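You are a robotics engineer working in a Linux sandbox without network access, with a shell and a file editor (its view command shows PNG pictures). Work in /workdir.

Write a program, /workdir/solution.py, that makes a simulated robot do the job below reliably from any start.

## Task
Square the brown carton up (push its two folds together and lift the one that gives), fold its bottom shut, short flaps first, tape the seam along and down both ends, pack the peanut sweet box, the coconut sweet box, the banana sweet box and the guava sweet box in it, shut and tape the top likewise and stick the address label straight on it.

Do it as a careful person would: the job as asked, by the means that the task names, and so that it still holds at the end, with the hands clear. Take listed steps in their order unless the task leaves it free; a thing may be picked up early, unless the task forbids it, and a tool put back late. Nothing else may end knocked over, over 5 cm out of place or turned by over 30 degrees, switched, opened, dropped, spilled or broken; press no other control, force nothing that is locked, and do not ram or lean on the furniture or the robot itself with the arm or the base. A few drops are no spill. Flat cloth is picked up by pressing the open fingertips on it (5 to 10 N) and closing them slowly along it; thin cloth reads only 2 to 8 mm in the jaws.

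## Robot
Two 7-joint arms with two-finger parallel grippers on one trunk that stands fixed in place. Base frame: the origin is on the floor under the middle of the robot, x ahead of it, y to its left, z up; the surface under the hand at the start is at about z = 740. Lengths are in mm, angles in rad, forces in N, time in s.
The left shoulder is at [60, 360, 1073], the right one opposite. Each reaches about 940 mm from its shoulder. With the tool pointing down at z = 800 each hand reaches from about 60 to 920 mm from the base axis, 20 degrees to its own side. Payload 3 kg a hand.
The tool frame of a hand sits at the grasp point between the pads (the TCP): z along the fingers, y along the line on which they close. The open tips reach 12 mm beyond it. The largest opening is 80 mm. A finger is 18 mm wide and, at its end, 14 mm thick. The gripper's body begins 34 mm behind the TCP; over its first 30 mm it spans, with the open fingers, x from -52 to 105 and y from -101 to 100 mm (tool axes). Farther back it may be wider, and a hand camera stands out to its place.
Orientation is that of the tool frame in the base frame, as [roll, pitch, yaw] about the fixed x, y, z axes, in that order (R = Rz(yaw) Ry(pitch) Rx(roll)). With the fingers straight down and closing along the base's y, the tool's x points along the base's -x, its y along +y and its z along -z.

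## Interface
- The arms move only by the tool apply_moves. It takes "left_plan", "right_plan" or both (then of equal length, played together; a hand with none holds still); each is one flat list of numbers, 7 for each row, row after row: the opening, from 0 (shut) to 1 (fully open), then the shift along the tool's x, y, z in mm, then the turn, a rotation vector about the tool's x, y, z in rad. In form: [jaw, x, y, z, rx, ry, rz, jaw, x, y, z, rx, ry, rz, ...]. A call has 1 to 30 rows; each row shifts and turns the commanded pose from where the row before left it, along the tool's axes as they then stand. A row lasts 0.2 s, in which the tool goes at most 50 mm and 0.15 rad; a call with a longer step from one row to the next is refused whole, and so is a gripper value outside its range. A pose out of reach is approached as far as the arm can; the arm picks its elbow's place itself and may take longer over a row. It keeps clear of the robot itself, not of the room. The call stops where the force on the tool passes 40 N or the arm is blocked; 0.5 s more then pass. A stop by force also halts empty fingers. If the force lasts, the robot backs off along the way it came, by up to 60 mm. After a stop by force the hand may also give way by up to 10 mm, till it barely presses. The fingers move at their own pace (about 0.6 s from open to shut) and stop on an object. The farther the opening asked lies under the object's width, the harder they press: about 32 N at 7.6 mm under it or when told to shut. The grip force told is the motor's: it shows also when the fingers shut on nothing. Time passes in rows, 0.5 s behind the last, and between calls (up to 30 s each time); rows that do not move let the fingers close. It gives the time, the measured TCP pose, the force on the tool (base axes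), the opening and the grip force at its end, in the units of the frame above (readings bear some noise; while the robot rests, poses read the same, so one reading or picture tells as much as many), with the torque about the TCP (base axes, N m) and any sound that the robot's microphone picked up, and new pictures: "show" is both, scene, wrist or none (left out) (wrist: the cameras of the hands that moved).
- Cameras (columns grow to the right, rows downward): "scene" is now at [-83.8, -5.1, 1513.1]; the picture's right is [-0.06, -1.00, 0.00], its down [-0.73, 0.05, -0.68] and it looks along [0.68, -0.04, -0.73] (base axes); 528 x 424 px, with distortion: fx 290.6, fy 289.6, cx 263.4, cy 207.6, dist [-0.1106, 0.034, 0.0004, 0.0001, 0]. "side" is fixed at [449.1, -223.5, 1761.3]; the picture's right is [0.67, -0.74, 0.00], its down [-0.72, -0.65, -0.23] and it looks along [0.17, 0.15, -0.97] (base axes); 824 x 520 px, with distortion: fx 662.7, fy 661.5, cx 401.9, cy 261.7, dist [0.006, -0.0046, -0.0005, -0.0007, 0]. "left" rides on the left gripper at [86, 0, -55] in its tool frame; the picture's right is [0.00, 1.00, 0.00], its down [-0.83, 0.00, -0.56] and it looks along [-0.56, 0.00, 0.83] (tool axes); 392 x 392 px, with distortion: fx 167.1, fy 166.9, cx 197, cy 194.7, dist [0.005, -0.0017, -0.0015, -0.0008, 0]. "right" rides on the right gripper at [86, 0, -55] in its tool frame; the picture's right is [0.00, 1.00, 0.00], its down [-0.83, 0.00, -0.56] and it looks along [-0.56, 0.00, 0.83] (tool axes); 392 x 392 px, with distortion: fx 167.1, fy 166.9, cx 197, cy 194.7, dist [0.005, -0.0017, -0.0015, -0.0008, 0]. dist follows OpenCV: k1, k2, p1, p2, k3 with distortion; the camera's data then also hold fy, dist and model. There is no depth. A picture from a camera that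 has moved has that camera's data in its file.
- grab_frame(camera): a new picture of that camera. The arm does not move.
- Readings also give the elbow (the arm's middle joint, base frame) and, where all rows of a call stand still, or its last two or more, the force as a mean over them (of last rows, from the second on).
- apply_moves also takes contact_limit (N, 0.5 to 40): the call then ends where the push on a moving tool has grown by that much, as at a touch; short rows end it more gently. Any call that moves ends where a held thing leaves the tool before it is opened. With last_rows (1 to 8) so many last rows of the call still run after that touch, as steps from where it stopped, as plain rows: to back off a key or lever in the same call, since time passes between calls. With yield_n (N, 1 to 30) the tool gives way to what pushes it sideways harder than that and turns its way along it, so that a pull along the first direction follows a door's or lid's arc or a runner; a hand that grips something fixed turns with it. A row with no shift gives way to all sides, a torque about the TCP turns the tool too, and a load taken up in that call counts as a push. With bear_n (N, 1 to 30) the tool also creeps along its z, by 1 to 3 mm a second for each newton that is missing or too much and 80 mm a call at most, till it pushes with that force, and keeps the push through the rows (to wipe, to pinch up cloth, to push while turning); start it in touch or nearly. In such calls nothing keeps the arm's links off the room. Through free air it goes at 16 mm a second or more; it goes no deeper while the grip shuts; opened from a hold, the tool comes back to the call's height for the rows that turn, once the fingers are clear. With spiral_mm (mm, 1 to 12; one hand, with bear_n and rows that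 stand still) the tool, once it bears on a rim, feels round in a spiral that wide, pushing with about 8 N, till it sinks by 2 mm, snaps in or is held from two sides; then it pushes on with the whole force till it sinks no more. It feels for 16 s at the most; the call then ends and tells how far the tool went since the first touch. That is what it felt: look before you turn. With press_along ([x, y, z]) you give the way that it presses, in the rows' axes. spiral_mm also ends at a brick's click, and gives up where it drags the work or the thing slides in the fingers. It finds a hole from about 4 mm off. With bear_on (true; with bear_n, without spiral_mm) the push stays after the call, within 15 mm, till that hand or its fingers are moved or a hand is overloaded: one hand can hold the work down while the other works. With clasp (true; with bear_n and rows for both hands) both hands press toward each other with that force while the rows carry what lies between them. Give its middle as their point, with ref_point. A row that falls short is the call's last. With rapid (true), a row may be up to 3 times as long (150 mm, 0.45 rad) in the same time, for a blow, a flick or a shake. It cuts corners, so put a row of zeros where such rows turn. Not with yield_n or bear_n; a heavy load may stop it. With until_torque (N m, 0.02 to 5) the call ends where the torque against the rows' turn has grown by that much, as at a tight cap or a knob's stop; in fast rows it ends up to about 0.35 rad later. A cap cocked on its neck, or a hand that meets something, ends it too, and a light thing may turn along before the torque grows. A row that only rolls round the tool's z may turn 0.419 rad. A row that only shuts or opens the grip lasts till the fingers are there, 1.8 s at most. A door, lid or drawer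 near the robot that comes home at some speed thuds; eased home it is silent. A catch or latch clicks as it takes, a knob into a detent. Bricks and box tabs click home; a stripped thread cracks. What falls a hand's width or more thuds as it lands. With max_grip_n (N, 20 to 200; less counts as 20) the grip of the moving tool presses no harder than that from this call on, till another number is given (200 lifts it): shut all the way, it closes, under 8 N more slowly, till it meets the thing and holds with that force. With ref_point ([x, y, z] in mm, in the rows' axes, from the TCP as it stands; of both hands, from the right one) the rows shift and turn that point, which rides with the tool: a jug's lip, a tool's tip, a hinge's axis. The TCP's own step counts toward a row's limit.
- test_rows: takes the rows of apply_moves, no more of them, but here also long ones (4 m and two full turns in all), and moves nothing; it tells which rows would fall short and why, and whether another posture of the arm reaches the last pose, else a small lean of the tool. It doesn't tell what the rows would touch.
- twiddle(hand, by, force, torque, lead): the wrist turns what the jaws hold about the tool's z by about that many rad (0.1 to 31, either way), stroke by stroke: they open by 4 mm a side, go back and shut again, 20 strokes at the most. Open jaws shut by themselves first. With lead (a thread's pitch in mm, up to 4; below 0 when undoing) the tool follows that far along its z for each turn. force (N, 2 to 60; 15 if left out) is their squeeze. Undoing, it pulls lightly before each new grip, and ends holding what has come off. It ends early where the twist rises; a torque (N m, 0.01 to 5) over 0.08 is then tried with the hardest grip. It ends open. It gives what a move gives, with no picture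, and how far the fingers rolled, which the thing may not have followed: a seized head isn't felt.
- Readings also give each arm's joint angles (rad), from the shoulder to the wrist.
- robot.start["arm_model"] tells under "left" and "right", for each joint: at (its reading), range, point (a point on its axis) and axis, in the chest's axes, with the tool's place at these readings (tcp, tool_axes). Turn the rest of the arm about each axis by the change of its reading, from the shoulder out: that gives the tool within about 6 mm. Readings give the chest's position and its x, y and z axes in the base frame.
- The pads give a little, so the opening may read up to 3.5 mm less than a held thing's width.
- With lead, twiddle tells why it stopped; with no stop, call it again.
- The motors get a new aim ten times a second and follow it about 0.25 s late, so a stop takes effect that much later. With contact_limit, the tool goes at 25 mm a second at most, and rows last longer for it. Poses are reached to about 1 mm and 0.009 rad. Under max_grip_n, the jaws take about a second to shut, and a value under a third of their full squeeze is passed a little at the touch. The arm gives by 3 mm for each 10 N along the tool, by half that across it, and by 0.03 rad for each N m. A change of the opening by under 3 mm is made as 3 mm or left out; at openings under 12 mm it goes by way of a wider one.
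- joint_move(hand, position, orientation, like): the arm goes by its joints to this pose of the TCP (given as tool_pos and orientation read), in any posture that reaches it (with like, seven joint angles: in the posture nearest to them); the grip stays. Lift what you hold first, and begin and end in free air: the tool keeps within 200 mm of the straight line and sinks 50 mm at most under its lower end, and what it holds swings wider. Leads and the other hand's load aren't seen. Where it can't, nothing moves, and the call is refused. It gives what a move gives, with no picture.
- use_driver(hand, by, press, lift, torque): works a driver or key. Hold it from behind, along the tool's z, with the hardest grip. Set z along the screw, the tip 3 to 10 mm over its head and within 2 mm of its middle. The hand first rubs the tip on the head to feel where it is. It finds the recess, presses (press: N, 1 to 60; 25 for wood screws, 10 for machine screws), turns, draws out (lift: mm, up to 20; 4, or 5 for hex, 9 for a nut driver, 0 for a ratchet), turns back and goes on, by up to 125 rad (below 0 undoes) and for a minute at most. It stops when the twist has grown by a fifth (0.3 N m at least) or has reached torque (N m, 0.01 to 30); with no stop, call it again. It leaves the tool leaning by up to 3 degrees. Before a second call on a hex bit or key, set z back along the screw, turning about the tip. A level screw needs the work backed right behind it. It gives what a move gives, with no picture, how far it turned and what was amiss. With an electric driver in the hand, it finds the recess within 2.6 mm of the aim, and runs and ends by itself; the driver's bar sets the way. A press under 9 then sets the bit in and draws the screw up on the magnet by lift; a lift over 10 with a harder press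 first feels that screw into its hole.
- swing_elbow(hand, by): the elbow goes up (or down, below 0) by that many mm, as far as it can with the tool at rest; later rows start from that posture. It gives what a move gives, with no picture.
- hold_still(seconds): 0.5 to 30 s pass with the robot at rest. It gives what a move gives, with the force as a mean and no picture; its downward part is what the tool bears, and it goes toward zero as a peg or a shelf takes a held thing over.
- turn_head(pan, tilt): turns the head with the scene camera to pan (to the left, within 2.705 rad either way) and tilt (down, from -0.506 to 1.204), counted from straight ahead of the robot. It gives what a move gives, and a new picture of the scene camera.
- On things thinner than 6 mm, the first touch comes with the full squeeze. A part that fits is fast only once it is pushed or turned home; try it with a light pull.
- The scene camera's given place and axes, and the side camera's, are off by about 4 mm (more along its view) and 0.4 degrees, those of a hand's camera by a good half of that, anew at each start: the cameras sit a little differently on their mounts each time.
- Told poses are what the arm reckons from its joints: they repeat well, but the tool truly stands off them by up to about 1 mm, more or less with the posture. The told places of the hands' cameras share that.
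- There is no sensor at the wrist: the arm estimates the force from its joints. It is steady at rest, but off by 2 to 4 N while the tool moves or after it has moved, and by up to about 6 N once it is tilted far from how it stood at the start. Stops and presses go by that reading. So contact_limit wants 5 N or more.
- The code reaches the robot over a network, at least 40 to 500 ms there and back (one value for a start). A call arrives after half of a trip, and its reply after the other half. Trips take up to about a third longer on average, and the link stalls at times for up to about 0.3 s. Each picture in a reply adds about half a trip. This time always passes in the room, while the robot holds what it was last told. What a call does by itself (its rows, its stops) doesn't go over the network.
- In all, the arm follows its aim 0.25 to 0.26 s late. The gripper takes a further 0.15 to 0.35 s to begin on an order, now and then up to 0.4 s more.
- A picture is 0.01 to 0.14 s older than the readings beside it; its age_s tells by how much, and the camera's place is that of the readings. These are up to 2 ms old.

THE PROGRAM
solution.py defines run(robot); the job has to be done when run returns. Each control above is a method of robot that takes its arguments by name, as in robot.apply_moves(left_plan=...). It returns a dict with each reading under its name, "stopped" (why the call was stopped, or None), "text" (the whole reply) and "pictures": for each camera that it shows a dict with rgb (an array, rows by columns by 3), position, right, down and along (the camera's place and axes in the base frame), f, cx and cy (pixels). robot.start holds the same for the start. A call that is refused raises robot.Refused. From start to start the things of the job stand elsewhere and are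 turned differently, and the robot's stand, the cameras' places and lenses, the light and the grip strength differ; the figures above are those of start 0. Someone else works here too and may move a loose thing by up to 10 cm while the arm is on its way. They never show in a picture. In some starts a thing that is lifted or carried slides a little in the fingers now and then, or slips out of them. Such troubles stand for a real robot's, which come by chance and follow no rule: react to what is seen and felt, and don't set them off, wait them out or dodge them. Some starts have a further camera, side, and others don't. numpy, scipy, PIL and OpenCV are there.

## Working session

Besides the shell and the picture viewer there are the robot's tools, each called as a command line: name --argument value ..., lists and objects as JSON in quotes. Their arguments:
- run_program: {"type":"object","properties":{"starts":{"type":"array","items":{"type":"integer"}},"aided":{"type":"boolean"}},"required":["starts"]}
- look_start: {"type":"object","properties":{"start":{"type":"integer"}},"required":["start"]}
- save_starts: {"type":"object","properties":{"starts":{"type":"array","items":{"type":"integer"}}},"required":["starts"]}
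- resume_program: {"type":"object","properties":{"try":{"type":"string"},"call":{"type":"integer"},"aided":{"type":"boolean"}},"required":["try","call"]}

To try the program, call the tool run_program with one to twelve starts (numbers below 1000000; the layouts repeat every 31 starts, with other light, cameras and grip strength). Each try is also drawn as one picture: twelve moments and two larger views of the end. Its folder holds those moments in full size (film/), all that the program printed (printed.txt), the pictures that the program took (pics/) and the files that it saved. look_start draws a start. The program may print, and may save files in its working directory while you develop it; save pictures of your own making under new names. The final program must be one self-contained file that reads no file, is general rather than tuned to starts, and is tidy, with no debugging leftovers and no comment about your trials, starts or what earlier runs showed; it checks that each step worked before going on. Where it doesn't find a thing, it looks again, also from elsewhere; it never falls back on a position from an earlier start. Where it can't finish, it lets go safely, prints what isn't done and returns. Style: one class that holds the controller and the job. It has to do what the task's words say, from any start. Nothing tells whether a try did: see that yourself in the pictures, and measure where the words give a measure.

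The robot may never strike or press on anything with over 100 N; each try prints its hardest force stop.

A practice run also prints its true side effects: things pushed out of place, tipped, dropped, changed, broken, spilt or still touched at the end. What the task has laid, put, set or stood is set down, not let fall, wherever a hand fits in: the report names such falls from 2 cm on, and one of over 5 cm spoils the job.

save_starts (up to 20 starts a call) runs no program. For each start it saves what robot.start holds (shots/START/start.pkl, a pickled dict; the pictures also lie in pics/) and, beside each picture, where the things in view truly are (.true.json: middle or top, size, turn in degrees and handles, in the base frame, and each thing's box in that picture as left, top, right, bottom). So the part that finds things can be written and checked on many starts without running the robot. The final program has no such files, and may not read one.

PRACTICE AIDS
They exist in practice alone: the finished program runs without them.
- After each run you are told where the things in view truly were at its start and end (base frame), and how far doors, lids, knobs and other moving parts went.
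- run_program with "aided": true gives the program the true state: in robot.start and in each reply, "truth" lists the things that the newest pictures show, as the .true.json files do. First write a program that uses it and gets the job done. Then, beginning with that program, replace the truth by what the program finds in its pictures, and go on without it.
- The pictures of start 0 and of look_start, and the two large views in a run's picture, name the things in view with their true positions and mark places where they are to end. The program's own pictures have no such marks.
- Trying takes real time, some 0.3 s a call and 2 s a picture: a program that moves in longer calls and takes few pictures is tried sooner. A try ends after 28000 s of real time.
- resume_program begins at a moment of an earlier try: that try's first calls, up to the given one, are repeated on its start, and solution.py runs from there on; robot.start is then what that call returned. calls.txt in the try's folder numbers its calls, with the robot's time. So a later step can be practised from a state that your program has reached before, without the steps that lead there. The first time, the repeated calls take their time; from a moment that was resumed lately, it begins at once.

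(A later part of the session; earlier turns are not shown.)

run_program --starts '[427,429,404,405,406,407,409,411,412,413,418,419]' --aided false

```text
start 427: the program ran to its end; ended at 1608 s after 1295 calls; force stops 0; side effects: peanut sweet box was let fall 2 cm into its place; picture: runs/129_start427/film.png
truly, at the start (base frame, mm): peanut sweet box middle [352.0, 32.0, 759.0], turned -167.0 degrees; brown carton inside top [426.0, -219.0, 818.0], turned 20.0 degrees; coconut sweet box middle [306.0, 219.0, 757.0], turned -173.0 degrees; banana sweet box middle [416.0, 143.0, 755.0], turned 15.0 degrees; guava sweet box middle [424.0, 241.0, 758.0], turned -140.0 degrees; address label middle [624.0, 111.0, 815.0], turned -83.0 degrees; brown carton back bottom flap middle [582.0, -209.0, 751.0], turned to 0.0 degrees (shut 90.0, open 0.0); brown carton front bottom flap middle [441.0, -260.0, 742.0], turned to 0.0 degrees (shut 90.0, open 0.0); brown carton left bottom flap middle [411.0, -267.0, 748.0], turned to 0.0 degrees (shut 90.0, open 0.0); brown carton back wall middle [551.0, -125.0, 751.0], turned to 178.0 degrees (shut 90.0, open 0.0); brown carton left wall middle [382.0, -187.0, 748.0], turned to 2.0 degrees (shut 90.0, open 0.0); label feeder middle [657.0, 115.0, 777.0], turned -83.0 degrees; red tape gun middle [485.0, -483.0, 769.0], turned 24.0 degrees; brown carton back top flap middle [521.0, -42.0, 751.0], turned to 0.0 degrees (shut 90.0, open 0.0); brown carton left top flap middle [353.0, -107.0, 748.0], turned to 0.0 degrees (shut 90.0, open 0.0); brown carton front top flap middle [380.0, -93.0, 742.0], turned to 0.0 degrees (shut 90.0, open 0.0)
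truly, at the end (base frame, mm): brown carton middle [551.0, -54.0, 792.0], turned -1.0 degrees; peanut sweet box middle [608.0, -132.0, 766.0], turned 179.0 degrees; brown carton inside top [550.0, -131.0, 748.0], turned -1.0 degrees; coconut sweet box middle [501.0, -135.0, 764.0], turned -2.0 degrees; banana sweet box middle [606.0, -127.0, 800.0], turned -1.0 degrees; guava sweet box middle [498.0, -125.0, 799.0], turned 179.0 degrees; address label middle [539.0, -90.0, 845.0], turned -90.0 degrees; red tape gun middle [405.0, -402.0, 767.0], turned 100.0 degrees; label feeder middle [657.0, 115.0, 777.0], turned -83.0 degrees; brown carton back wall middle [549.0, -207.0, 792.0], turned to 90.2 degrees (shut 90.0, open 0.0); brown carton back top flap middle [549.0, -169.0, 843.0], turned to 90.3 degrees (shut 90.0, open 0.0)
truly, parts that move: brown carton back bottom flap turns from 90 (shut) to 0 (open) degrees: 0 at the start, -76.8 to 90.3 on the way, 90 at the end; brown carton front bottom flap turns from 90 (shut) to 0 (open) degrees: 0 at the start, -75.6 to 90.3 on the way, 90 at the end; brown carton left bottom flap turns from 90 (shut) to 0 (open) degrees: 0 at the start, 0 to 104.2 on the way, 89.7 at the end; brown carton back wall turns from 90 (shut) to 0 (open) degrees: 178 at the start, 45 to 178 on the way, 90.2 at the end; brown carton left wall turns from 90 (shut) to 0 (open) degrees: 2 at the start, 2 to 135 on the way, 89.8 at the end; brown carton back top flap turns from 90 (shut) to 0 (open) degrees: 0 at the start, -77 to 90.3 on the way, 90.3 at the end; brown carton left top flap turns from 90 (shut) to 0 (open) degrees: 0 at the start, 0 to 103.2 on the way, 90 at the end; brown carton front top flap turns from 90 (shut) to 0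 (open) degrees: 0 at the start, -76.9 to 90.3 on the way, 90.3 at the end
Not done: put the tape gun back (not found: gun)

start 429: the program ran to its end; ended at 1201 s after 919 calls; force stops 0; side effects: peanut sweet box was let fall 2 cm into its place; picture: runs/129_start429/film.png
truly, at the start (base frame, mm): brown carton middle [409.0, -249.0, 742.0], turned -101.0 degrees; peanut sweet box middle [334.0, 4.0, 759.0], turned 135.0 degrees; brown carton inside top [365.0, -241.0, 818.0], turned -101.0 degrees; coconut sweet box middle [362.0, 251.0, 757.0], turned 3.0 degrees; banana sweet box middle [500.0, -29.0, 755.0], turned -153.0 degrees; guava sweet box middle [402.0, 109.0, 758.0], turned 1.0 degrees; address label middle [634.0, -29.0, 815.0], turned -72.0 degrees; brown carton left wall middle [415.0, -219.0, 748.0], turned to 2.0 degrees (shut 90.0, open 0.0); brown carton front top flap middle [496.0, -265.0, 742.0], turned to 0.0 degrees (shut 90.0, open 0.0); brown carton left top flap middle [498.0, -235.0, 748.0], turned to 0.0 degrees (shut 90.0, open 0.0); brown carton back wall middle [381.0, -396.0, 751.0], turned to 178.0 degrees (shut 90.0, open 0.0); brown carton back top flap middle [469.0, -413.0, 751.0], turned to 0.0 degrees (shut 90.0, open 0.0); brown carton left bottom flap middle [331.0, -204.0, 748.0], turned to 0.0 degrees (shut 90.0, open 0.0); brown carton front bottom flap middle [322.0, -232.0, 742.0], turned to 0.0 degrees (shut 90.0, open 0.0); brown carton back bottom flap middle [294.0, -380.0, 751.0], turned to 0.0 degrees (shut 90.0, open 0.0); label feeder middle [665.0, -18.0, 777.0], turned -72.0 degrees
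truly, at the end (base frame, mm): brown carton middle [506.0, -154.0, 792.0], turned 0.0 degrees; peanut sweet box middle [561.0, -235.0, 766.0], turned 179.0 degrees; brown carton inside top [506.0, -231.0, 748.0], turned 0.0 degrees; coconut sweet box middle [456.0, -237.0, 764.0], turned -178.0 degrees; guava sweet box middle [457.0, -229.0, 799.0], turned 179.0 degrees; address label middle [495.0, -193.0, 845.0], turned -89.0 degrees; red tape gun middle [542.0, -599.0, 769.0], turned -2.0 degrees; brown carton back top flap middle [506.0, -269.0, 843.0], turned to 90.3 degrees (shut 90.0, open 0.0); brown carton back wall middle [506.0, -308.0, 792.0], turned to 90.2 degrees (shut 90.0, open 0.0); brown carton left top flap middle [437.0, -231.0, 839.0], turned to 89.9 degrees (shut 90.0, open 0.0); brown carton right top flap middle [575.0, -231.0, 839.0], turned to 89.9 degrees (shut 90.0, open 0.0); brown carton left wall middle [399.0, -231.0, 792.0], turned to 89.8 degrees (shut 90.0, open 0.0); brown carton front top flap middle [506.0, -192.0, 843.0], turned to 90.3 degrees (shut 90.0, open 0.0); brown carton back bottom flap middle [506.0, -269.0, 742.0], turned to 90.0 degrees (shut 90.0, open 0.0); brown carton left bottom flap middle [437.0, -231.0, 745.0], turned to 89.7 degrees (shut 90.0, open 0.0); brown carton right wall middle [613.0, -231.0, 792.0], turned to 89.8 degrees (shut 90.0, open 0.0)
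truly, parts that move: brown carton left wall turns from 90 (shut) to 0 (open) degrees: 2 at the start, 2 to 135 on the way, 89.8 at the end; brown carton front top flap turns from 90 (shut) to 0 (open) degrees: 0 at the start, -76.4 to 90.3 on the way, 90.3 at the end; brown carton left top flap turns from 90 (shut) to 0 (open) degrees: 0 at the start, 0 to 103.8 on the way, 89.9 at the end; brown carton back wall turns from 90 (shut) to 0 (open) degrees: 178 at the start, 45 to 178 on the way, 90.2 at the end; brown carton back top flap turns from 90 (shut) to 0 (open) degrees: 0 at the start, -77.6 to 90.3 on the way, 90.3 at the end; brown carton left bottom flap turns from 90 (shut) to 0 (open) degrees: 0 at the start, 0 to 104.9 on the way, 89.7 at the end; brown carton front bottom flap turns from 90 (shut) to 0 (open) degrees: 0 at the start, -75.8 to 90.3 on the way, 90 at the end; brown carton back bottom flap turns from 90 (shut) to 0 (open) degrees: 0 at the start, -78.6 to 90.3 on the way, 90 at the end
The carton is packed, taped and labelled.

start 404: the program ran to its end; ended at 1675 s after 1255 calls; force stops 0; side effects: none; picture: runs/129_start404/film.png
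truly, at the start (base frame, mm): peanut sweet box middle [590.0, -40.0, 759.0], turned -87.0 degrees; brown carton inside top [763.0, -187.0, 818.0], turned -179.0 degrees; coconut sweet box middle [552.0, 102.0, 757.0], turned -16.0 degrees; banana sweet box middle [721.0, -27.0, 755.0], turned -173.0 degrees; guava sweet box middle [662.0, 116.0, 758.0], turned 81.0 degrees; address label middle [813.0, 10.0, 815.0], turned -90.0 degrees; brown carton right wall middle [584.0, -235.0, 744.0], turned to 2.0 degrees (shut 90.0, open 0.0); brown carton back wall middle [614.0, -234.0, 751.0], turned to 178.0 degrees (shut 90.0, open 0.0); brown carton right top flap middle [586.0, -320.0, 744.0], turned to -0.0 degrees (shut 90.0, open 0.0); brown carton back top flap middle [616.0, -323.0, 751.0], turned to 0.0 degrees (shut 90.0, open 0.0); brown carton right bottom flap middle [582.0, -150.0, 744.0], turned to -0.0 degrees (shut 90.0, open 0.0); brown carton back bottom flap middle [612.0, -146.0, 751.0], turned to 0.0 degrees (shut 90.0, open 0.0); brown carton front top flap middle [766.0, -320.0, 742.0], turned to 0.0 degrees (shut 90.0, open 0.0); brown carton front bottom flap middle [762.0, -143.0, 742.0], turned to 0.0 degrees (shut 90.0, open 0.0); brown carton left wall middle [794.0, -231.0, 748.0], turned to 2.0 degrees (shut 90.0, open 0.0); brown carton left top flap middle [796.0, -316.0, 748.0], turned to 0.0 degrees (shut 90.0, open 0.0)
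truly, at the end (base frame, mm): brown carton middle [610.0, -54.0, 792.0], turned 0.0 degrees; peanut sweet box middle [665.0, -134.0, 766.0], turned -1.0 degrees; brown carton inside top [610.0, -131.0, 748.0], turned 0.0 degrees; coconut sweet box middle [562.0, -130.0, 764.0], turned -176.0 degrees; banana sweet box middle [665.0, -129.0, 800.0], turned 180.0 degrees; guava sweet box middle [560.0, -130.0, 799.0], turned -1.0 degrees; address label middle [599.0, -90.0, 845.0], turned -89.0 degrees; brown carton back wall middle [610.0, -208.0, 792.0], turned to 90.4 degrees (shut 90.0, open 0.0); brown carton back top flap middle [610.0, -170.0, 843.0], turned to 90.3 degrees (shut 90.0, open 0.0)
truly, parts that move: brown carton right wall turns from 90 (shut) to 0 (open) degrees: 2 at the start, 2 to 135 on the way, 89.6 at the end; brown carton back wall turns from 90 (shut) to 0 (open) degrees: 178 at the start, 45 to 178 on the way, 90.4 at the end; brown carton right top flap turns from 90 (shut) to 0 (open) degrees: -0 at the start, -0 to 102.5 on the way, 89.9 at the end; brown carton back top flap turns from 90 (shut) to 0 (open) degrees: 0 at the start, -75.6 to 90.3 on the way, 90.3 at the end; brown carton right bottom flap turns from 90 (shut) to 0 (open) degrees: -0 at the start, -0 to 100.6 on the way, 89.8 at the end; brown carton back bottom flap turns from 90 (shut) to 0 (open) degrees: 0 at the start, -76.1 to 90.3 on the way, 90 at the end; brown carton front top flap turns from 90 (shut) to 0 (open) degrees: 0 at the start, -76 to 90.3 on the way, 90.3 at the end; brown carton front bottom flap turns from 90 (shut) to 0 (open) degrees: 0 at the start, -75.9 to 90.3 on the way, 90 at the end
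The carton is packed, taped and labelled.

start 405: the program ran to its end; ended at 1025 s after 756 calls; force stops 0; side effects: peanut sweet box was let fall 2 cm into its place; coconut sweet box was let fall 3 cm into its place; picture: runs/129_start405/film.png
truly, at the start (base frame, mm): brown carton middle [669.0, -178.0, 742.0], turned -99.0 degrees; peanut sweet box middle [563.0, 56.0, 759.0], turned -23.0 degrees; brown carton inside top [625.0, -171.0, 818.0], turned -99.0 degrees; coconut sweet box middle [578.0, 203.0, 757.0], turned 140.0 degrees; banana sweet box middle [695.0, 19.0, 755.0], turned -178.0 degrees; guava sweet box middle [686.0, 258.0, 758.0], turned -164.0 degrees; address label middle [813.0, 110.0, 815.0], turned -90.0 degrees; brown carton back bottom flap middle [557.0, -312.0, 751.0], turned to 0.0 degrees (shut 90.0, open 0.0); brown carton back wall middle [645.0, -326.0, 751.0], turned to 178.0 degrees (shut 90.0, open 0.0); brown carton front bottom flap middle [581.0, -164.0, 742.0], turned to 0.0 degrees (shut 90.0, open 0.0); brown carton left bottom flap middle [590.0, -135.0, 748.0], turned to 0.0 degrees (shut 90.0, open 0.0); brown carton left wall middle [673.0, -148.0, 748.0], turned to 2.0 degrees (shut 90.0, open 0.0); brown carton back top flap middle [732.0, -340.0, 751.0], turned to 0.0 degrees (shut 90.0, open 0.0); brown carton front top flap middle [756.0, -192.0, 742.0], turned to 0.0 degrees (shut 90.0, open 0.0); brown carton left top flap middle [757.0, -162.0, 748.0], turned to 0.0 degrees (shut 90.0, open 0.0); red tape gun middle [714.0, -566.0, 769.0], turned 10.0 degrees
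truly, at the end (base frame, mm): brown carton middle [607.0, -70.0, 792.0], turned 1.0 degrees; peanut sweet box middle [667.0, -150.0, 766.0], turned 1.0 degrees; brown carton inside top [607.0, -147.0, 748.0], turned 1.0 degrees; coconut sweet box middle [562.0, -149.0, 764.0], turned 2.0 degrees; banana sweet box middle [668.0, -143.0, 800.0], turned -179.0 degrees; guava sweet box middle [565.0, -147.0, 799.0], turned 1.0 degrees; address label middle [601.0, -107.0, 845.0], turned -89.0 degrees; red tape gun middle [718.0, -570.0, 769.0], turned 10.0 degrees; brown carton back top flap middle [608.0, -186.0, 843.0], turned to 90.2 degrees (shut 90.0, open 0.0); brown carton back wall middle [608.0, -224.0, 792.0], turned to 90.2 degrees (shut 90.0, open 0.0); brown carton left top flap middle [539.0, -148.0, 839.0], turned to 89.9 degrees (shut 90.0, open 0.0)
truly, parts that move: brown carton back bottom flap turns from 90 (shut) to 0 (open) degrees: 0 at the start, -78.1 to 90.3 on the way, 90 at the end; brown carton back wall turns from 90 (shut) to 0 (open) degrees: 178 at the start, 45 to 178 on the way, 90.2 at the end; brown carton front bottom flap turns from 90 (shut) to 0 (open) degrees: 0 at the start, -76.5 to 90.3 on the way, 90 at the end; brown carton left bottom flap turns from 90 (shut) to 0 (open) degrees: 0 at the start, 0 to 107.9 on the way, 89.7 at the end; brown carton left wall turns from 90 (shut) to 0 (open) degrees: 2 at the start, 2 to 135 on the way, 89.8 at the end; brown carton back top flap turns from 90 (shut) to 0 (open) degrees: 0 at the start, -77.1 to 90.3 on the way, 90.2 at the end; brown carton front top flap turns from 90 (shut) to 0 (open) degrees: 0 at the start, -76.5 to 90.3 on the way, 90.3 at the end; brown carton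 left top flap turns from 90 (shut) to 0 (open) degrees: 0 at the start, 0 to 102.8 on the way, 89.9 at the end
The carton is packed, taped and labelled.

start 406: the program ran to its end; ended at 1261 s after 841 calls; force stops 0; side effects: none; picture: runs/129_start406/film.png
truly, at the start (base frame, mm): brown carton middle [628.0, -229.0, 742.0], turned -79.0 degrees; peanut sweet box middle [624.0, -1.0, 759.0], turned -76.0 degrees; brown carton inside top [585.0, -238.0, 818.0], turned -79.0 degrees; coconut sweet box middle [586.0, 144.0, 757.0], turned 135.0 degrees; banana sweet box middle [730.0, -8.0, 755.0], turned 66.0 degrees; guava sweet box middle [714.0, 176.0, 758.0], turned 56.0 degrees; address label middle [839.0, 12.0, 815.0], turned -121.0 degrees; brown carton back bottom flap middle [570.0, -393.0, 751.0], turned to 0.0 degrees (shut 90.0, open 0.0); brown carton front bottom flap middle [541.0, -246.0, 742.0], turned to 0.0 degrees (shut 90.0, open 0.0); brown carton left bottom flap middle [539.0, -216.0, 748.0], turned to 0.0 degrees (shut 90.0, open 0.0); brown carton back wall middle [657.0, -376.0, 751.0], turned to 178.0 degrees (shut 90.0, open 0.0); brown carton left wall middle [623.0, -200.0, 748.0], turned to 2.0 degrees (shut 90.0, open 0.0); label feeder middle [868.0, -4.0, 777.0], turned -121.0 degrees; brown carton back top flap middle [745.0, -359.0, 751.0], turned to 0.0 degrees (shut 90.0, open 0.0); brown carton front top flap middle [716.0, -212.0, 742.0], turned to 0.0 degrees (shut 90.0, open 0.0); brown carton left top flap middle [706.0, -183.0, 748.0], turned to 0.0 degrees (shut 90.0, open 0.0)
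truly, at the end (base frame, mm): brown carton middle [586.0, -99.0, 792.0], turned 2.0 degrees; peanut sweet box middle [644.0, -177.0, 766.0], turned 1.0 degrees; brown carton inside top [588.0, -175.0, 748.0], turned 2.0 degrees; coconut sweet box middle [541.0, -186.0, 764.0], turned 1.0 degrees; banana sweet box middle [644.0, -174.0, 800.0], turned -178.0 degrees; guava sweet box middle [542.0, -178.0, 799.0], turned 1.0 degrees; address label middle [583.0, -134.0, 845.0], turned -88.0 degrees; brown carton back top flap middle [590.0, -214.0, 843.0], turned to 90.2 degrees (shut 90.0, open 0.0); brown carton back wall middle [591.0, -252.0, 792.0], turned to 90.2 degrees (shut 90.0, open 0.0); brown carton left top flap middle [520.0, -177.0, 839.0], turned to 89.9 degrees (shut 90.0, open 0.0); brown carton left wall middle [482.0, -178.0, 792.0], turned to 89.8 degrees (shut 90.0, open 0.0)
truly, parts that move: brown carton back bottom flap turns from 90 (shut) to 0 (open) degrees: 0 at the start, -75.8 to 90.3 on the way, 90 at the end; brown carton front bottom flap turns from 90 (shut) to 0 (open) degrees: 0 at the start, -76.7 to 90.3 on the way, 90 at the end; brown carton left bottom flap turns from 90 (shut) to 0 (open) degrees: 0 at the start, 0 to 102.5 on the way, 89.7 at the end; brown carton back wall turns from 90 (shut) to 0 (open) degrees: 178 at the start, 45 to 178 on the way, 90.2 at the end; brown carton left wall turns from 90 (shut) to 0 (open) degrees: 2 at the start, 2 to 135 on the way, 89.8 at the end; brown carton back top flap turns from 90 (shut) to 0 (open) degrees: 0 at the start, -77.5 to 90.3 on the way, 90.2 at the end; brown carton front top flap turns from 90 (shut) to 0 (open) degrees: 0 at the start, -76.8 to 90.3 on the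 way, 90.3 at the end; brown carton left top flap turns from 90 (shut) to 0 (open) degrees: 0 at the start, 0 to 103.9 on the way, 89.9 at the end
The carton is packed, taped and labelled.

start 407: the program ran to its end; ended at 1184 s after 764 calls; force stops 0; side effects: peanut sweet box was let fall 2 cm into its place; picture: runs/129_start407/film.png
truly, at the start (base frame, mm): brown carton middle [657.0, -71.0, 742.0], turned -94.0 degrees; peanut sweet box middle [536.0, 143.0, 759.0], turned 34.0 degrees; brown carton inside top [613.0, -68.0, 818.0], turned -94.0 degrees; coconut sweet box middle [554.0, 292.0, 757.0], turned -70.0 degrees; banana sweet box middle [714.0, 113.0, 755.0], turned 81.0 degrees; guava sweet box middle [832.0, 276.0, 758.0], turned -102.0 degrees; address label middle [830.0, 110.0, 815.0], turned -82.0 degrees; brown carton back bottom flap middle [559.0, -215.0, 751.0], turned to 0.0 degrees (shut 90.0, open 0.0); brown carton back wall middle [648.0, -221.0, 751.0], turned to 178.0 degrees (shut 90.0, open 0.0); brown carton front bottom flap middle [569.0, -66.0, 742.0], turned to 0.0 degrees (shut 90.0, open 0.0); brown carton left bottom flap middle [575.0, -36.0, 748.0], turned to 0.0 degrees (shut 90.0, open 0.0); brown carton left wall middle [659.0, -41.0, 748.0], turned to 2.0 degrees (shut 90.0, open 0.0); brown carton back top flap middle [737.0, -226.0, 751.0], turned to 0.0 degrees (shut 90.0, open 0.0); brown carton front top flap middle [746.0, -77.0, 742.0], turned to 0.0 degrees (shut 90.0, open 0.0); brown carton left top flap middle [744.0, -46.0, 748.0], turned to 0.0 degrees (shut 90.0, open 0.0)
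truly, at the end (base frame, mm): brown carton middle [559.0, -130.0, 792.0], turned 0.0 degrees; peanut sweet box middle [619.0, -214.0, 766.0], turned 178.0 degrees; brown carton inside top [558.0, -207.0, 748.0], turned 0.0 degrees; coconut sweet box middle [509.0, -213.0, 764.0], turned -178.0 degrees; banana sweet box middle [617.0, -210.0, 800.0], turned -1.0 degrees; guava sweet box middle [508.0, -209.0, 799.0], turned 180.0 degrees; address label middle [550.0, -170.0, 845.0], turned -90.0 degrees; brown carton back top flap middle [559.0, -245.0, 843.0], turned to 90.2 degrees (shut 90.0, open 0.0); brown carton back wall middle [558.0, -284.0, 792.0], turned to 90.2 degrees (shut 90.0, open 0.0); brown carton left top flap middle [490.0, -206.0, 839.0], turned to 89.9 degrees (shut 90.0, open 0.0); brown carton left wall middle [452.0, -207.0, 792.0], turned to 89.8 degrees (shut 90.0, open 0.0); brown carton right top flap middle [627.0, -207.0, 839.0], turned to 89.9 degrees (shut 90.0, open 0.0); brown carton front top flap middle [558.0, -168.0, 843.0], turned to 90.3 degrees (shut 90.0, open 0.0); brown carton back bottom flap middle [559.0, -245.0, 742.0], turned to 90.0 degrees (shut 90.0, open 0.0); brown carton left bottom flap middle [490.0, -206.0, 745.0], turned to 89.7 degrees (shut 90.0, open 0.0)
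truly, parts that move: brown carton back bottom flap turns from 90 (shut) to 0 (open) degrees: 0 at the start, -76.6 to 90.3 on the way, 90 at the end; brown carton back wall turns from 90 (shut) to 0 (open) degrees: 178 at the start, 45 to 178 on the way, 90.2 at the end; brown carton front bottom flap turns from 90 (shut) to 0 (open) degrees: 0 at the start, -76.7 to 90.3 on the way, 90 at the end; brown carton left bottom flap turns from 90 (shut) to 0 (open) degrees: 0 at the start, 0 to 104.2 on the way, 89.7 at the end; brown carton left wall turns from 90 (shut) to 0 (open) degrees: 2 at the start, 2 to 135 on the way, 89.8 at the end; brown carton back top flap turns from 90 (shut) to 0 (open) degrees: 0 at the start, -76.8 to 90.3 on the way, 90.2 at the end; brown carton front top flap turns from 90 (shut) to 0 (open) degrees: 0 at the start, -75.4 to 90.3 on the way, 90.3 at the end; brown carton left top flap turns from 90 (shut) to 0 (open) degrees: 0 at the start, 0 to 103.4 on the way, 89.9 at the end
The carton is packed, taped and labelled.

start 409: the program ran to its end; ended at 1185 s after 911 calls; force stops 0; side effects: none; picture: runs/129_start409/film.png
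truly, at the start (base frame, mm): brown carton middle [761.0, -146.0, 742.0], turned -108.0 degrees; peanut sweet box middle [636.0, 150.0, 759.0], turned 90.0 degrees; brown carton inside top [718.0, -132.0, 818.0], turned -108.0 degrees; coconut sweet box middle [626.0, 294.0, 757.0], turned 125.0 degrees; banana sweet box middle [717.0, 56.0, 755.0], turned -163.0 degrees; guava sweet box middle [863.0, 96.0, 758.0], turned 143.0 degrees; address label middle [778.0, 274.0, 815.0], turned -83.0 degrees; brown carton back bottom flap middle [629.0, -261.0, 751.0], turned to 0.0 degrees (shut 90.0, open 0.0); brown carton back wall middle [714.0, -288.0, 751.0], turned to 178.0 degrees (shut 90.0, open 0.0); brown carton front bottom flap middle [676.0, -118.0, 742.0], turned to 0.0 degrees (shut 90.0, open 0.0); brown carton back top flap middle [798.0, -316.0, 751.0], turned to 0.0 degrees (shut 90.0, open 0.0); brown carton left bottom flap middle [690.0, -91.0, 748.0], turned to 0.0 degrees (shut 90.0, open 0.0); brown carton left wall middle [770.0, -117.0, 748.0], turned to 2.0 degrees (shut 90.0, open 0.0); label feeder middle [810.0, 278.0, 777.0], turned -83.0 degrees; brown carton front top flap middle [845.0, -174.0, 742.0], turned to 0.0 degrees (shut 90.0, open 0.0); brown carton left top flap middle [851.0, -144.0, 748.0], turned to 0.0 degrees (shut 90.0, open 0.0)
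truly, at the end (base frame, mm): brown carton middle [629.0, -41.0, 866.0], turned 179.0 degrees; peanut sweet box middle [613.0, 150.0, 759.0], turned 180.0 degrees; brown carton inside top [627.0, -118.0, 911.0], turned 179.0 degrees; coconut sweet box middle [613.0, 300.0, 757.0], turned 45.0 degrees; banana sweet box middle [688.0, 399.0, 755.0], turned 135.0 degrees; guava sweet box middle [788.0, 98.0, 758.0], turned -135.0 degrees; address label middle [778.0, 274.0, 815.0], turned -83.0 degrees; red tape gun middle [742.0, -470.0, 767.0], turned 166.0 degrees; brown carton back bottom flap middle [626.0, -165.0, 941.0], turned to 52.0 degrees (shut 90.0, open 0.0); brown carton back wall middle [625.0, -195.0, 866.0], turned to 90.1 degrees (shut 90.0, open 0.0); brown carton right bottom flap middle [558.0, -117.0, 915.0], turned to 87.1 degrees (shut 90.0, open 0.0)
truly, parts that move: brown carton back bottom flap turns from 90 (shut) to 0 (open) degrees: 0 at the start, -77.1 to 90.3 on the way, 52 at the end; brown carton back wall turns from 90 (shut) to 0 (open) degrees: 178 at the start, 45 to 178 on the way, 90.1 at the end; brown carton front bottom flap turns from 90 (shut) to 0 (open) degrees: 0 at the start, -74.8 to 90.3 on the way, 52.1 at the end; brown carton back top flap turns from 90 (shut) to 0 (open) degrees: 0 at the start, 0 to 1.9 on the way, 1.1 at the end; brown carton left bottom flap turns from 90 (shut) to 0 (open) degrees: 0 at the start, 0 to 104.1 on the way, 87.1 at the end; brown carton left wall turns from 90 (shut) to 0 (open) degrees: 2 at the start, 2 to 135 on the way, 89.9 at the end; brown carton front top flap turns from 90 (shut) to 0 (open) degrees: 0 at the start, -0.2 to 1.2 on the way, 1.1 at the end; brown carton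 left top flap turns from 90 (shut) to 0 (open) degrees: 0 at the start, 0 to 0 on the way, 0 at the end
Not done: tape the bottom (not found: gun), put the tape gun back, turn the carton over, spread the top flaps, pack the peanut sweet box, pack the coconut sweet box, pack the banana sweet box, pack the guava sweet box, fold the short top flaps, fold the long top flaps, tape the top, put the tape gun back, lay the label on, press the label on

start 411: the program ran to its end; ended at 1204 s after 884 calls; force stops 0; side effects: none; picture: runs/129_start411/film.png
truly, at the start (base frame, mm): brown carton middle [678.0, -287.0, 742.0], turned -92.0 degrees; peanut sweet box middle [570.0, -19.0, 759.0], turned 47.0 degrees; brown carton inside top [634.0, -286.0, 818.0], turned -92.0 degrees; coconut sweet box middle [646.0, 164.0, 757.0], turned 131.0 degrees; banana sweet box middle [696.0, -33.0, 755.0], turned 70.0 degrees; guava sweet box middle [710.0, 59.0, 758.0], turned 0.0 degrees; address label middle [831.0, -18.0, 815.0], turned -72.0 degrees; brown carton left bottom flap middle [595.0, -254.0, 748.0], turned to 0.0 degrees (shut 90.0, open 0.0); brown carton front bottom flap middle [589.0, -284.0, 742.0], turned to 0.0 degrees (shut 90.0, open 0.0); brown carton back bottom flap middle [583.0, -433.0, 751.0], turned to 0.0 degrees (shut 90.0, open 0.0); brown carton left wall middle [679.0, -257.0, 748.0], turned to 2.0 degrees (shut 90.0, open 0.0); brown carton back wall middle [672.0, -437.0, 751.0], turned to 178.0 degrees (shut 90.0, open 0.0); brown carton left top flap middle [764.0, -261.0, 748.0], turned to 0.0 degrees (shut 90.0, open 0.0); brown carton front top flap middle [767.0, -291.0, 742.0], turned to 0.0 degrees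 (shut 90.0, open 0.0); brown carton back top flap middle [760.0, -441.0, 751.0], turned to 0.0 degrees (shut 90.0, open 0.0)
truly, at the end (base frame, mm): brown carton middle [618.0, -60.0, 792.0], turned 1.0 degrees; peanut sweet box middle [680.0, -145.0, 766.0], turned 179.0 degrees; brown carton inside top [620.0, -137.0, 748.0], turned 1.0 degrees; coconut sweet box middle [570.0, -144.0, 764.0], turned 0.0 degrees; banana sweet box middle [674.0, -136.0, 800.0], turned 1.0 degrees; guava sweet box middle [568.0, -140.0, 799.0], turned -179.0 degrees; address label middle [610.0, -101.0, 845.0], turned -89.0 degrees
truly, parts that move: brown carton left bottom flap turns from 90 (shut) to 0 (open) degrees: 0 at the start, 0 to 104.7 on the way, 89.7 at the end; brown carton front bottom flap turns from 90 (shut) to 0 (open) degrees: 0 at the start, -75.8 to 90.3 on the way, 90 at the end; brown carton back bottom flap turns from 90 (shut) to 0 (open) degrees: 0 at the start, -75.9 to 90.3 on the way, 90 at the end; brown carton left wall turns from 90 (shut) to 0 (open) degrees: 2 at the start, 2 to 135 on the way, 89.8 at the end; brown carton back wall turns from 90 (shut) to 0 (open) degrees: 178 at the start, 45 to 178 on the way, 90.2 at the end; brown carton left top flap turns from 90 (shut) to 0 (open) degrees: 0 at the start, 0 to 101.9 on the way, 89.9 at the end; brown carton front top flap turns from 90 (shut) to 0 (open) degrees: 0 at the start, -75.9 to 90.3 on the way, 90.2 at the end; brown carton back top flap turns from 90 (shut) to 0 (open) degrees: 0 at the start, -76.2 to 90.3 on the way, 90.2 at the end
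The carton is packed, taped and labelled.

start 412: the program ran to its end; ended at 1311 s after 798 calls; force stops 0; side effects: peanut sweet box was let fall 2 cm into its place; coconut sweet box was let fall 3 cm into its place; picture: runs/129_start412/film.png
truly, at the start (base frame, mm): brown carton middle [722.0, -158.0, 742.0], turned -102.0 degrees; peanut sweet box middle [641.0, 124.0, 759.0], turned -42.0 degrees; brown carton inside top [678.0, -149.0, 818.0], turned -102.0 degrees; coconut sweet box middle [639.0, 281.0, 757.0], turned -62.0 degrees; banana sweet box middle [756.0, 76.0, 755.0], turned -40.0 degrees; guava sweet box middle [764.0, 301.0, 758.0], turned 107.0 degrees; address label middle [871.0, 105.0, 815.0], turned -110.0 degrees; brown carton back bottom flap middle [604.0, -286.0, 751.0], turned to 0.0 degrees (shut 90.0, open 0.0); brown carton front bottom flap middle [635.0, -140.0, 742.0], turned to 0.0 degrees (shut 90.0, open 0.0); label feeder middle [902.0, 94.0, 777.0], turned -110.0 degrees; brown carton left bottom flap middle [645.0, -111.0, 748.0], turned to 0.0 degrees (shut 90.0, open 0.0); brown carton back wall middle [691.0, -305.0, 751.0], turned to 178.0 degrees (shut 90.0, open 0.0); brown carton left wall middle [728.0, -128.0, 748.0], turned to 2.0 degrees (shut 90.0, open 0.0); brown carton back top flap middle [778.0, -323.0, 751.0], turned to 0.0 degrees (shut 90.0, open 0.0); brown carton front top flap middle [809.0, -176.0, 742.0], turned to 0.0 degrees (shut 90.0, open 0.0); brown carton left top flap middle [811.0, -146.0, 748.0], turned to 0.0 degrees (shut 90.0, open 0.0)
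truly, at the end (base frame, mm): brown carton middle [627.0, -38.0, 792.0], turned 1.0 degrees; peanut sweet box middle [686.0, -117.0, 766.0], turned 0.0 degrees; brown carton inside top [628.0, -115.0, 748.0], turned 1.0 degrees; coconut sweet box middle [578.0, -120.0, 764.0], turned -178.0 degrees; banana sweet box middle [682.0, -111.0, 800.0], turned 1.0 degrees; guava sweet box middle [580.0, -113.0, 799.0], turned 1.0 degrees; address label middle [620.0, -74.0, 845.0], turned -89.0 degrees
truly, parts that move: brown carton back bottom flap turns from 90 (shut) to 0 (open) degrees: 0 at the start, -76 to 90.3 on the way, 90 at the end; brown carton front bottom flap turns from 90 (shut) to 0 (open) degrees: 0 at the start, -76.1 to 90.3 on the way, 90 at the end; brown carton left bottom flap turns from 90 (shut) to 0 (open) degrees: 0 at the start, 0 to 104.2 on the way, 89.7 at the end; brown carton back wall turns from 90 (shut) to 0 (open) degrees: 178 at the start, 45 to 178 on the way, 90.2 at the end; brown carton left wall turns from 90 (shut) to 0 (open) degrees: 2 at the start, 2 to 135 on the way, 89.8 at the end; brown carton back top flap turns from 90 (shut) to 0 (open) degrees: 0 at the start, -76.6 to 90.3 on the way, 90.2 at the end; brown carton front top flap turns from 90 (shut) to 0 (open) degrees: 0 at the start, -77 to 90.3 on the way, 90.3 at the end; brown carton left top flap turns from 90 (shut) to 0 (open) degrees: 0 at the start, 0 to 102 on the way, 89.9 at the end
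The carton is packed, taped and labelled.

start 413: the program ran to its end; ended at 1253 s after 976 calls; force stops 1, the hardest at 40 N; side effects: none; picture: runs/129_start413/film.png
truly, at the start (base frame, mm): brown carton middle [600.0, -55.0, 742.0], turned -90.0 degrees; peanut sweet box middle [486.0, 112.0, 759.0], turned 107.0 degrees; brown carton inside top [555.0, -55.0, 818.0], turned -90.0 degrees; coconut sweet box middle [496.0, 220.0, 757.0], turned 22.0 degrees; banana sweet box middle [610.0, 207.0, 755.0], turned 148.0 degrees; guava sweet box middle [670.0, 340.0, 758.0], turned 112.0 degrees; address label middle [713.0, 210.0, 815.0], turned -90.0 degrees; brown carton front bottom flap middle [511.0, -55.0, 742.0], turned to 0.0 degrees (shut 90.0, open 0.0); brown carton left bottom flap middle [515.0, -25.0, 748.0], turned to 0.0 degrees (shut 90.0, open 0.0); brown carton back bottom flap middle [511.0, -205.0, 751.0], turned to 0.0 degrees (shut 90.0, open 0.0); brown carton left wall middle [600.0, -25.0, 748.0], turned to 2.0 degrees (shut 90.0, open 0.0); brown carton back wall middle [600.0, -205.0, 751.0], turned to 178.0 degrees (shut 90.0, open 0.0); brown carton left top flap middle [685.0, -25.0, 748.0], turned to 0.0 degrees (shut 90.0, open 0.0); brown carton front top flap middle [689.0, -55.0, 742.0], turned to 0.0 degrees (shut 90.0, open 0.0); brown carton back top flap middle [689.0, -205.0, 751.0], turned to 0.0 degrees (shut 90.0, open 0.0); label feeder middle [746.0, 210.0, 777.0], turned -90.0 degrees
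truly, at the end (base frame, mm): brown carton middle [564.0, -109.0, 792.0], turned -1.0 degrees; peanut sweet box middle [625.0, -186.0, 766.0], turned 179.0 degrees; coconut sweet box middle [513.0, -190.0, 764.0], turned -179.0 degrees; banana sweet box middle [616.0, -183.0, 800.0], turned 180.0 degrees; address label middle [557.0, -147.0, 845.0], turned -91.0 degrees; red tape gun middle [617.0, -469.0, 769.0], turned 10.0 degrees; brown carton back top flap middle [563.0, -225.0, 843.0], turned to 90.3 degrees (shut 90.0, open 0.0); brown carton back wall middle [562.0, -263.0, 792.0], turned to 90.2 degrees (shut 90.0, open 0.0); brown carton left top flap middle [495.0, -185.0, 839.0], turned to 90.0 degrees (shut 90.0, open 0.0); brown carton left wall middle [456.0, -184.0, 792.0], turned to 89.8 degrees (shut 90.0, open 0.0); brown carton right top flap middle [632.0, -187.0, 839.0], turned to 90.0 degrees (shut 90.0, open 0.0); label feeder middle [746.0, 210.0, 777.0], turned -90.0 degrees; brown carton front top flap middle [564.0, -147.0, 843.0], turned to 90.3 degrees (shut 90.0, open 0.0)
truly, parts that move: brown carton front bottom flap turns from 90 (shut) to 0 (open) degrees: 0 at the start, -75.8 to 90.3 on the way, 90 at the end; brown carton left bottom flap turns from 90 (shut) to 0 (open) degrees: 0 at the start, 0 to 102.6 on the way, 89.7 at the end; brown carton back bottom flap turns from 90 (shut) to 0 (open) degrees: 0 at the start, -76.5 to 90.3 on the way, 90 at the end; brown carton left wall turns from 90 (shut) to 0 (open) degrees: 2 at the start, 2 to 135 on the way, 89.8 at the end; brown carton back wall turns from 90 (shut) to 0 (open) degrees: 178 at the start, 45 to 178 on the way, 90.2 at the end; brown carton left top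 flap turns from 90 (shut) to 0 (open) degrees: 0 at the start, 0 to 102.6 on the way, 90 at the end; brown carton front top flap turns from 90 (shut) to 0 (open) degrees: 0 at the start, -76.1 to 90.3 on the way, 90.3 at the end; brown carton back top flap turns from 90 (shut) to 0 (open) degrees: 0 at the start, -76.6 to 90.3 on the way, 90.3 at the end
The carton is packed, taped and labelled.

start 418: the program ran to its end; ended at 1364 s after 922 calls; force stops 0; side effects: coconut sweet box was let fall 2 cm into its place; picture: runs/129_start418/film.png
truly, at the start (base frame, mm): brown carton middle [570.0, -301.0, 742.0], turned -69.0 degrees; peanut sweet box middle [542.0, -43.0, 759.0], turned -22.0 degrees; brown carton inside top [528.0, -317.0, 818.0], turned -69.0 degrees; coconut sweet box middle [500.0, 133.0, 757.0], turned 7.0 degrees; banana sweet box middle [695.0, -42.0, 755.0], turned -99.0 degrees; guava sweet box middle [657.0, 65.0, 758.0], turned -172.0 degrees; address label middle [808.0, -7.0, 815.0], turned -100.0 degrees; brown carton left bottom flap middle [480.0, -304.0, 748.0], turned to 0.0 degrees (shut 90.0, open 0.0); brown carton front bottom flap middle [487.0, -333.0, 742.0], turned to 0.0 degrees (shut 90.0, open 0.0); brown carton left wall middle [559.0, -273.0, 748.0], turned to 2.0 degrees (shut 90.0, open 0.0); brown carton back bottom flap middle [542.0, -473.0, 751.0], turned to 0.0 degrees (shut 90.0, open 0.0); brown carton back wall middle [625.0, -440.0, 751.0], turned to 178.0 degrees (shut 90.0, open 0.0); brown carton left top flap middle [638.0, -242.0, 748.0], turned to 0.0 degrees (shut 90.0, open 0.0); brown carton front top flap middle [653.0, -268.0, 742.0], turned to 0.0 degrees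 (shut 90.0, open 0.0); brown carton back top flap middle [707.0, -408.0, 751.0], turned to 0.0 degrees (shut 90.0, open 0.0)
truly, at the end (base frame, mm): brown carton middle [540.0, -140.0, 792.0], turned 1.0 degrees; peanut sweet box middle [600.0, -220.0, 766.0], turned 0.0 degrees; brown carton inside top [541.0, -217.0, 748.0], turned 1.0 degrees; coconut sweet box middle [492.0, -226.0, 764.0], turned -177.0 degrees; banana sweet box middle [599.0, -215.0, 800.0], turned 1.0 degrees; guava sweet box middle [496.0, -218.0, 799.0], turned 1.0 degrees; address label middle [535.0, -179.0, 845.0], turned -88.0 degrees; brown carton back top flap middle [541.0, -256.0, 843.0], turned to 90.2 degrees (shut 90.0, open 0.0); brown carton back wall middle [542.0, -294.0, 792.0], turned to 90.2 degrees (shut 90.0, open 0.0); brown carton left top flap middle [472.0, -218.0, 839.0], turned to 89.9 degrees (shut 90.0, open 0.0); brown carton left wall middle [434.0, -218.0, 792.0], turned to 89.8 degrees (shut 90.0, open 0.0); brown carton right top flap middle [609.0, -216.0, 839.0], turned to 89.9 degrees (shut 90.0, open 0.0); brown carton front top flap middle [540.0, -178.0, 843.0], turned to 90.3 degrees (shut 90.0, open 0.0); brown carton back bottom flap middle [541.0, -256.0, 742.0], turned to 90.0 degrees (shut 90.0, open 0.0); brown carton left bottom flap middle [472.0, -218.0, 745.0], turned to 89.7 degrees (shut 90.0, open 0.0)
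truly, parts that move: brown carton left bottom flap turns from 90 (shut) to 0 (open) degrees: 0 at the start, 0 to 102.6 on the way, 89.7 at the end; brown carton front bottom flap turns from 90 (shut) to 0 (open) degrees: 0 at the start, -76.2 to 90.3 on the way, 90 at the end; brown carton left wall turns from 90 (shut) to 0 (open) degrees: 2 at the start, 2 to 135 on the way, 89.8 at the end; brown carton back bottom flap turns from 90 (shut) to 0 (open) degrees: 0 at the start, -75.6 to 90.3 on the way, 90 at the end; brown carton back wall turns from 90 (shut) to 0 (open) degrees: 178 at the start, 45 to 178 on the way, 90.2 at the end; brown carton left top flap turns from 90 (shut) to 0 (open) degrees: 0 at the start, 0 to 103 on the way, 89.9 at the end; brown carton front top flap turns from 90 (shut) to 0 (open) degrees: 0 at the start, -76.4 to 90.3 on the way, 90.3 at the end; brown carton back top flap turns from 90 (shut) to 0 (open) degrees: 0 at the start, -76.5 to 90.3 on the way, 90.2 at the end
The carton is packed, taped and labelled.

start 419: the program ran to its end; ended at 1394 s after 920 calls; force stops 0; side effects: none; picture: runs/129_start419/film.png
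truly, at the start (base frame, mm): brown carton middle [580.0, -289.0, 742.0], turned -58.0 degrees; peanut sweet box middle [530.0, -75.0, 759.0], turned 4.0 degrees; brown carton inside top [542.0, -313.0, 818.0], turned -58.0 degrees; coconut sweet box middle [583.0, 214.0, 757.0], turned 8.0 degrees; banana sweet box middle [673.0, -6.0, 755.0], turned -75.0 degrees; guava sweet box middle [744.0, 109.0, 758.0], turned 111.0 degrees; address label middle [825.0, -103.0, 815.0], turned -62.0 degrees; brown carton left bottom flap middle [492.0, -309.0, 748.0], turned to 0.0 degrees (shut 90.0, open 0.0); brown carton front bottom flap middle [505.0, -337.0, 742.0], turned to 0.0 degrees (shut 90.0, open 0.0); brown carton left wall middle [564.0, -263.0, 748.0], turned to 2.0 degrees (shut 90.0, open 0.0); brown carton back bottom flap middle [585.0, -463.0, 751.0], turned to 0.0 degrees (shut 90.0, open 0.0); brown carton left top flap middle [635.0, -218.0, 748.0], turned to 0.0 degrees (shut 90.0, open 0.0); brown carton back wall middle [660.0, -415.0, 751.0], turned to 178.0 degrees (shut 90.0, open 0.0); brown carton front top flap middle [655.0, -241.0, 742.0], turned to 0.0 degrees (shut 90.0, open 0.0); brown carton back top flap middle [735.0, -368.0, 751.0], turned to 0.0 degrees (shut 90.0, open 0.0)
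truly, at the end (base frame, mm): brown carton middle [573.0, -121.0, 792.0], turned -1.0 degrees; peanut sweet box middle [627.0, -203.0, 766.0], turned -3.0 degrees; brown carton inside top [572.0, -197.0, 748.0], turned -1.0 degrees; coconut sweet box middle [519.0, -204.0, 764.0], turned -178.0 degrees; banana sweet box middle [626.0, -197.0, 800.0], turned -1.0 degrees; guava sweet box middle [523.0, -197.0, 799.0], turned -1.0 degrees; address label middle [567.0, -160.0, 845.0], turned -91.0 degrees; brown carton back top flap middle [571.0, -236.0, 843.0], turned to 90.2 degrees (shut 90.0, open 0.0); brown carton back wall middle [571.0, -274.0, 792.0], turned to 90.2 degrees (shut 90.0, open 0.0); brown carton left top flap middle [503.0, -196.0, 839.0], turned to 89.9 degrees (shut 90.0, open 0.0); brown carton left wall middle [465.0, -196.0, 792.0], turned to 89.8 degrees (shut 90.0, open 0.0); brown carton right top flap middle [641.0, -199.0, 839.0], turned to 89.9 degrees (shut 90.0, open 0.0); brown carton front top flap middle [572.0, -159.0, 843.0], turned to 90.2 degrees (shut 90.0, open 0.0); brown carton back bottom flap middle [571.0, -236.0, 742.0], turned to 90.0 degrees (shut 90.0, open 0.0)
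truly, parts that move: brown carton left bottom flap turns from 90 (shut) to 0 (open) degrees: 0 at the start, 0 to 102.2 on the way, 89.7 at the end; brown carton front bottom flap turns from 90 (shut) to 0 (open) degrees: 0 at the start, -76.9 to 90.3 on the way, 90 at the end; brown carton left wall turns from 90 (shut) to 0 (open) degrees: 2 at the start, 2 to 135 on the way, 89.8 at the end; brown carton back bottom flap turns from 90 (shut) to 0 (open) degrees: 0 at the start, -77 to 90.3 on the way, 90 at the end; brown carton left top flap turns from 90 (shut) to 0 (open) degrees: 0 at the start, 0 to 102.9 on the way, 89.9 at the end; brown carton back wall turns from 90 (shut) to 0 (open) degrees: 178 at the start, 45 to 178 on the way, 90.2 at the end; brown carton front top flap turns from 90 (shut) to 0 (open) degrees: 0 at the start, -76.2 to 90.3 on the way, 90.2 at the end; brown carton back top flap turns from 90 (shut) to 0 (open) degrees: 0 at the start, -77.1 to 90.3 on the way, 90.2 at the end
The carton is packed, taped and labelled.
```

```bash
cd /workdir; cmp solution.py v/final_129.py && echo same; for s in 427 409; do ls runs/129_start$s/pics | grep -v json | tr '\n' ' ' | cut -c1-1500 | tail -c 700; echo; done; ls runs/129_start409
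```

```text
same
ft.png 1161_right.png 1167_right.png 1173_right.png 1179_right.png 118_right.png 1206_left.png 1207_right.png 1210_right.png 1214_scene.png 1215_scene.png 1216_scene.png 1217_scene.png 1218_scene.png 1219_scene.png 1222_left.png 1229_left.png 1235_left.png 1241_left.png 1247_right.png 1253_right.png 1259_right.png 1265_right.png 1289_left.png 1292_left.png 1295_left.png 1305_right.png 1318_left.png 1327_left.png 1328_right.png 1334_left.png 1349_left.png 135_right.png 141_right.png 155_right.png 161_right.png 175_right.png 183_left.png 184_right.png 228_left.png 229_right.png 236_left.png 237_right.png 266_left.png 267_right.png 278_left.png 279_right.png 300_left.png 301_right.png 334_left

6_scene.png 427_scene.png 428_scene.png 429_scene.png 432_left.png 438_left.png 444_left.png 451_left.png 457_right.png 464_right.png 470_right.png 477_right.png 501_left.png 502_right.png 505_right.png 508_scene.png 509_scene.png 510_scene.png 511_scene.png 512_scene.png 513_scene.png 516_left.png 522_left.png 528_left.png 534_left.png 541_right.png 544_scene.png 545_scene.png 546_scene.png 547_scene.png 548_scene.png 549_scene.png 552_left.png 558_left.png 564_left.png 570_left.png 577_right.png 580_scene.png 581_scene.png 582_scene.png 583_scene.png 584_scene.png 585_scene.png 588_left.png 594_left.png 600_left.png 606_left.png 612_right.png 619_right.png 626_right.png 632_right.png 656_

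calls.txt
film
film.png
pics
printed.txt
solution.py
```

```bash
cd /workdir && cmp solution.py v/final_129.py && echo same && wc -l solution.py && ls runs | grep ^129_ && cat runs/129_start409/printed.txt | tail -20 && cat runs/129_start427/printed.txt | tail -20 && ls runs/129_start409 runs/129_start409/film
```

```text
same
1752 solution.py
129_start404
129_start405
129_start406
129_start407
129_start409
129_start411
129_start412
129_start413
129_start418
129_start419
129_start427
129_start429
Not done: tape the bottom (not found: gun), put the tape gun back, turn the carton over, spread the top flaps, pack the peanut sweet box, pack the coconut sweet box, pack the banana sweet box, pack the guava sweet box, fold the short top flaps, fold the long top flaps, tape the top, put the tape gun back, lay the label on, press the label on
Not done: put the tape gun back (not found: gun)
runs/129_start409:
calls.txt
film
film.png
pics
printed.txt
solution.py

runs/129_start409/film:
00_0s.png
01_252s.png
02_629s.png
03_725s.png
04_823s.png
05_872s.png
06_961s.png
07_967s.png
08_1056s.png
09_1059s.png
10_1104s.png
11_1185s.png
```

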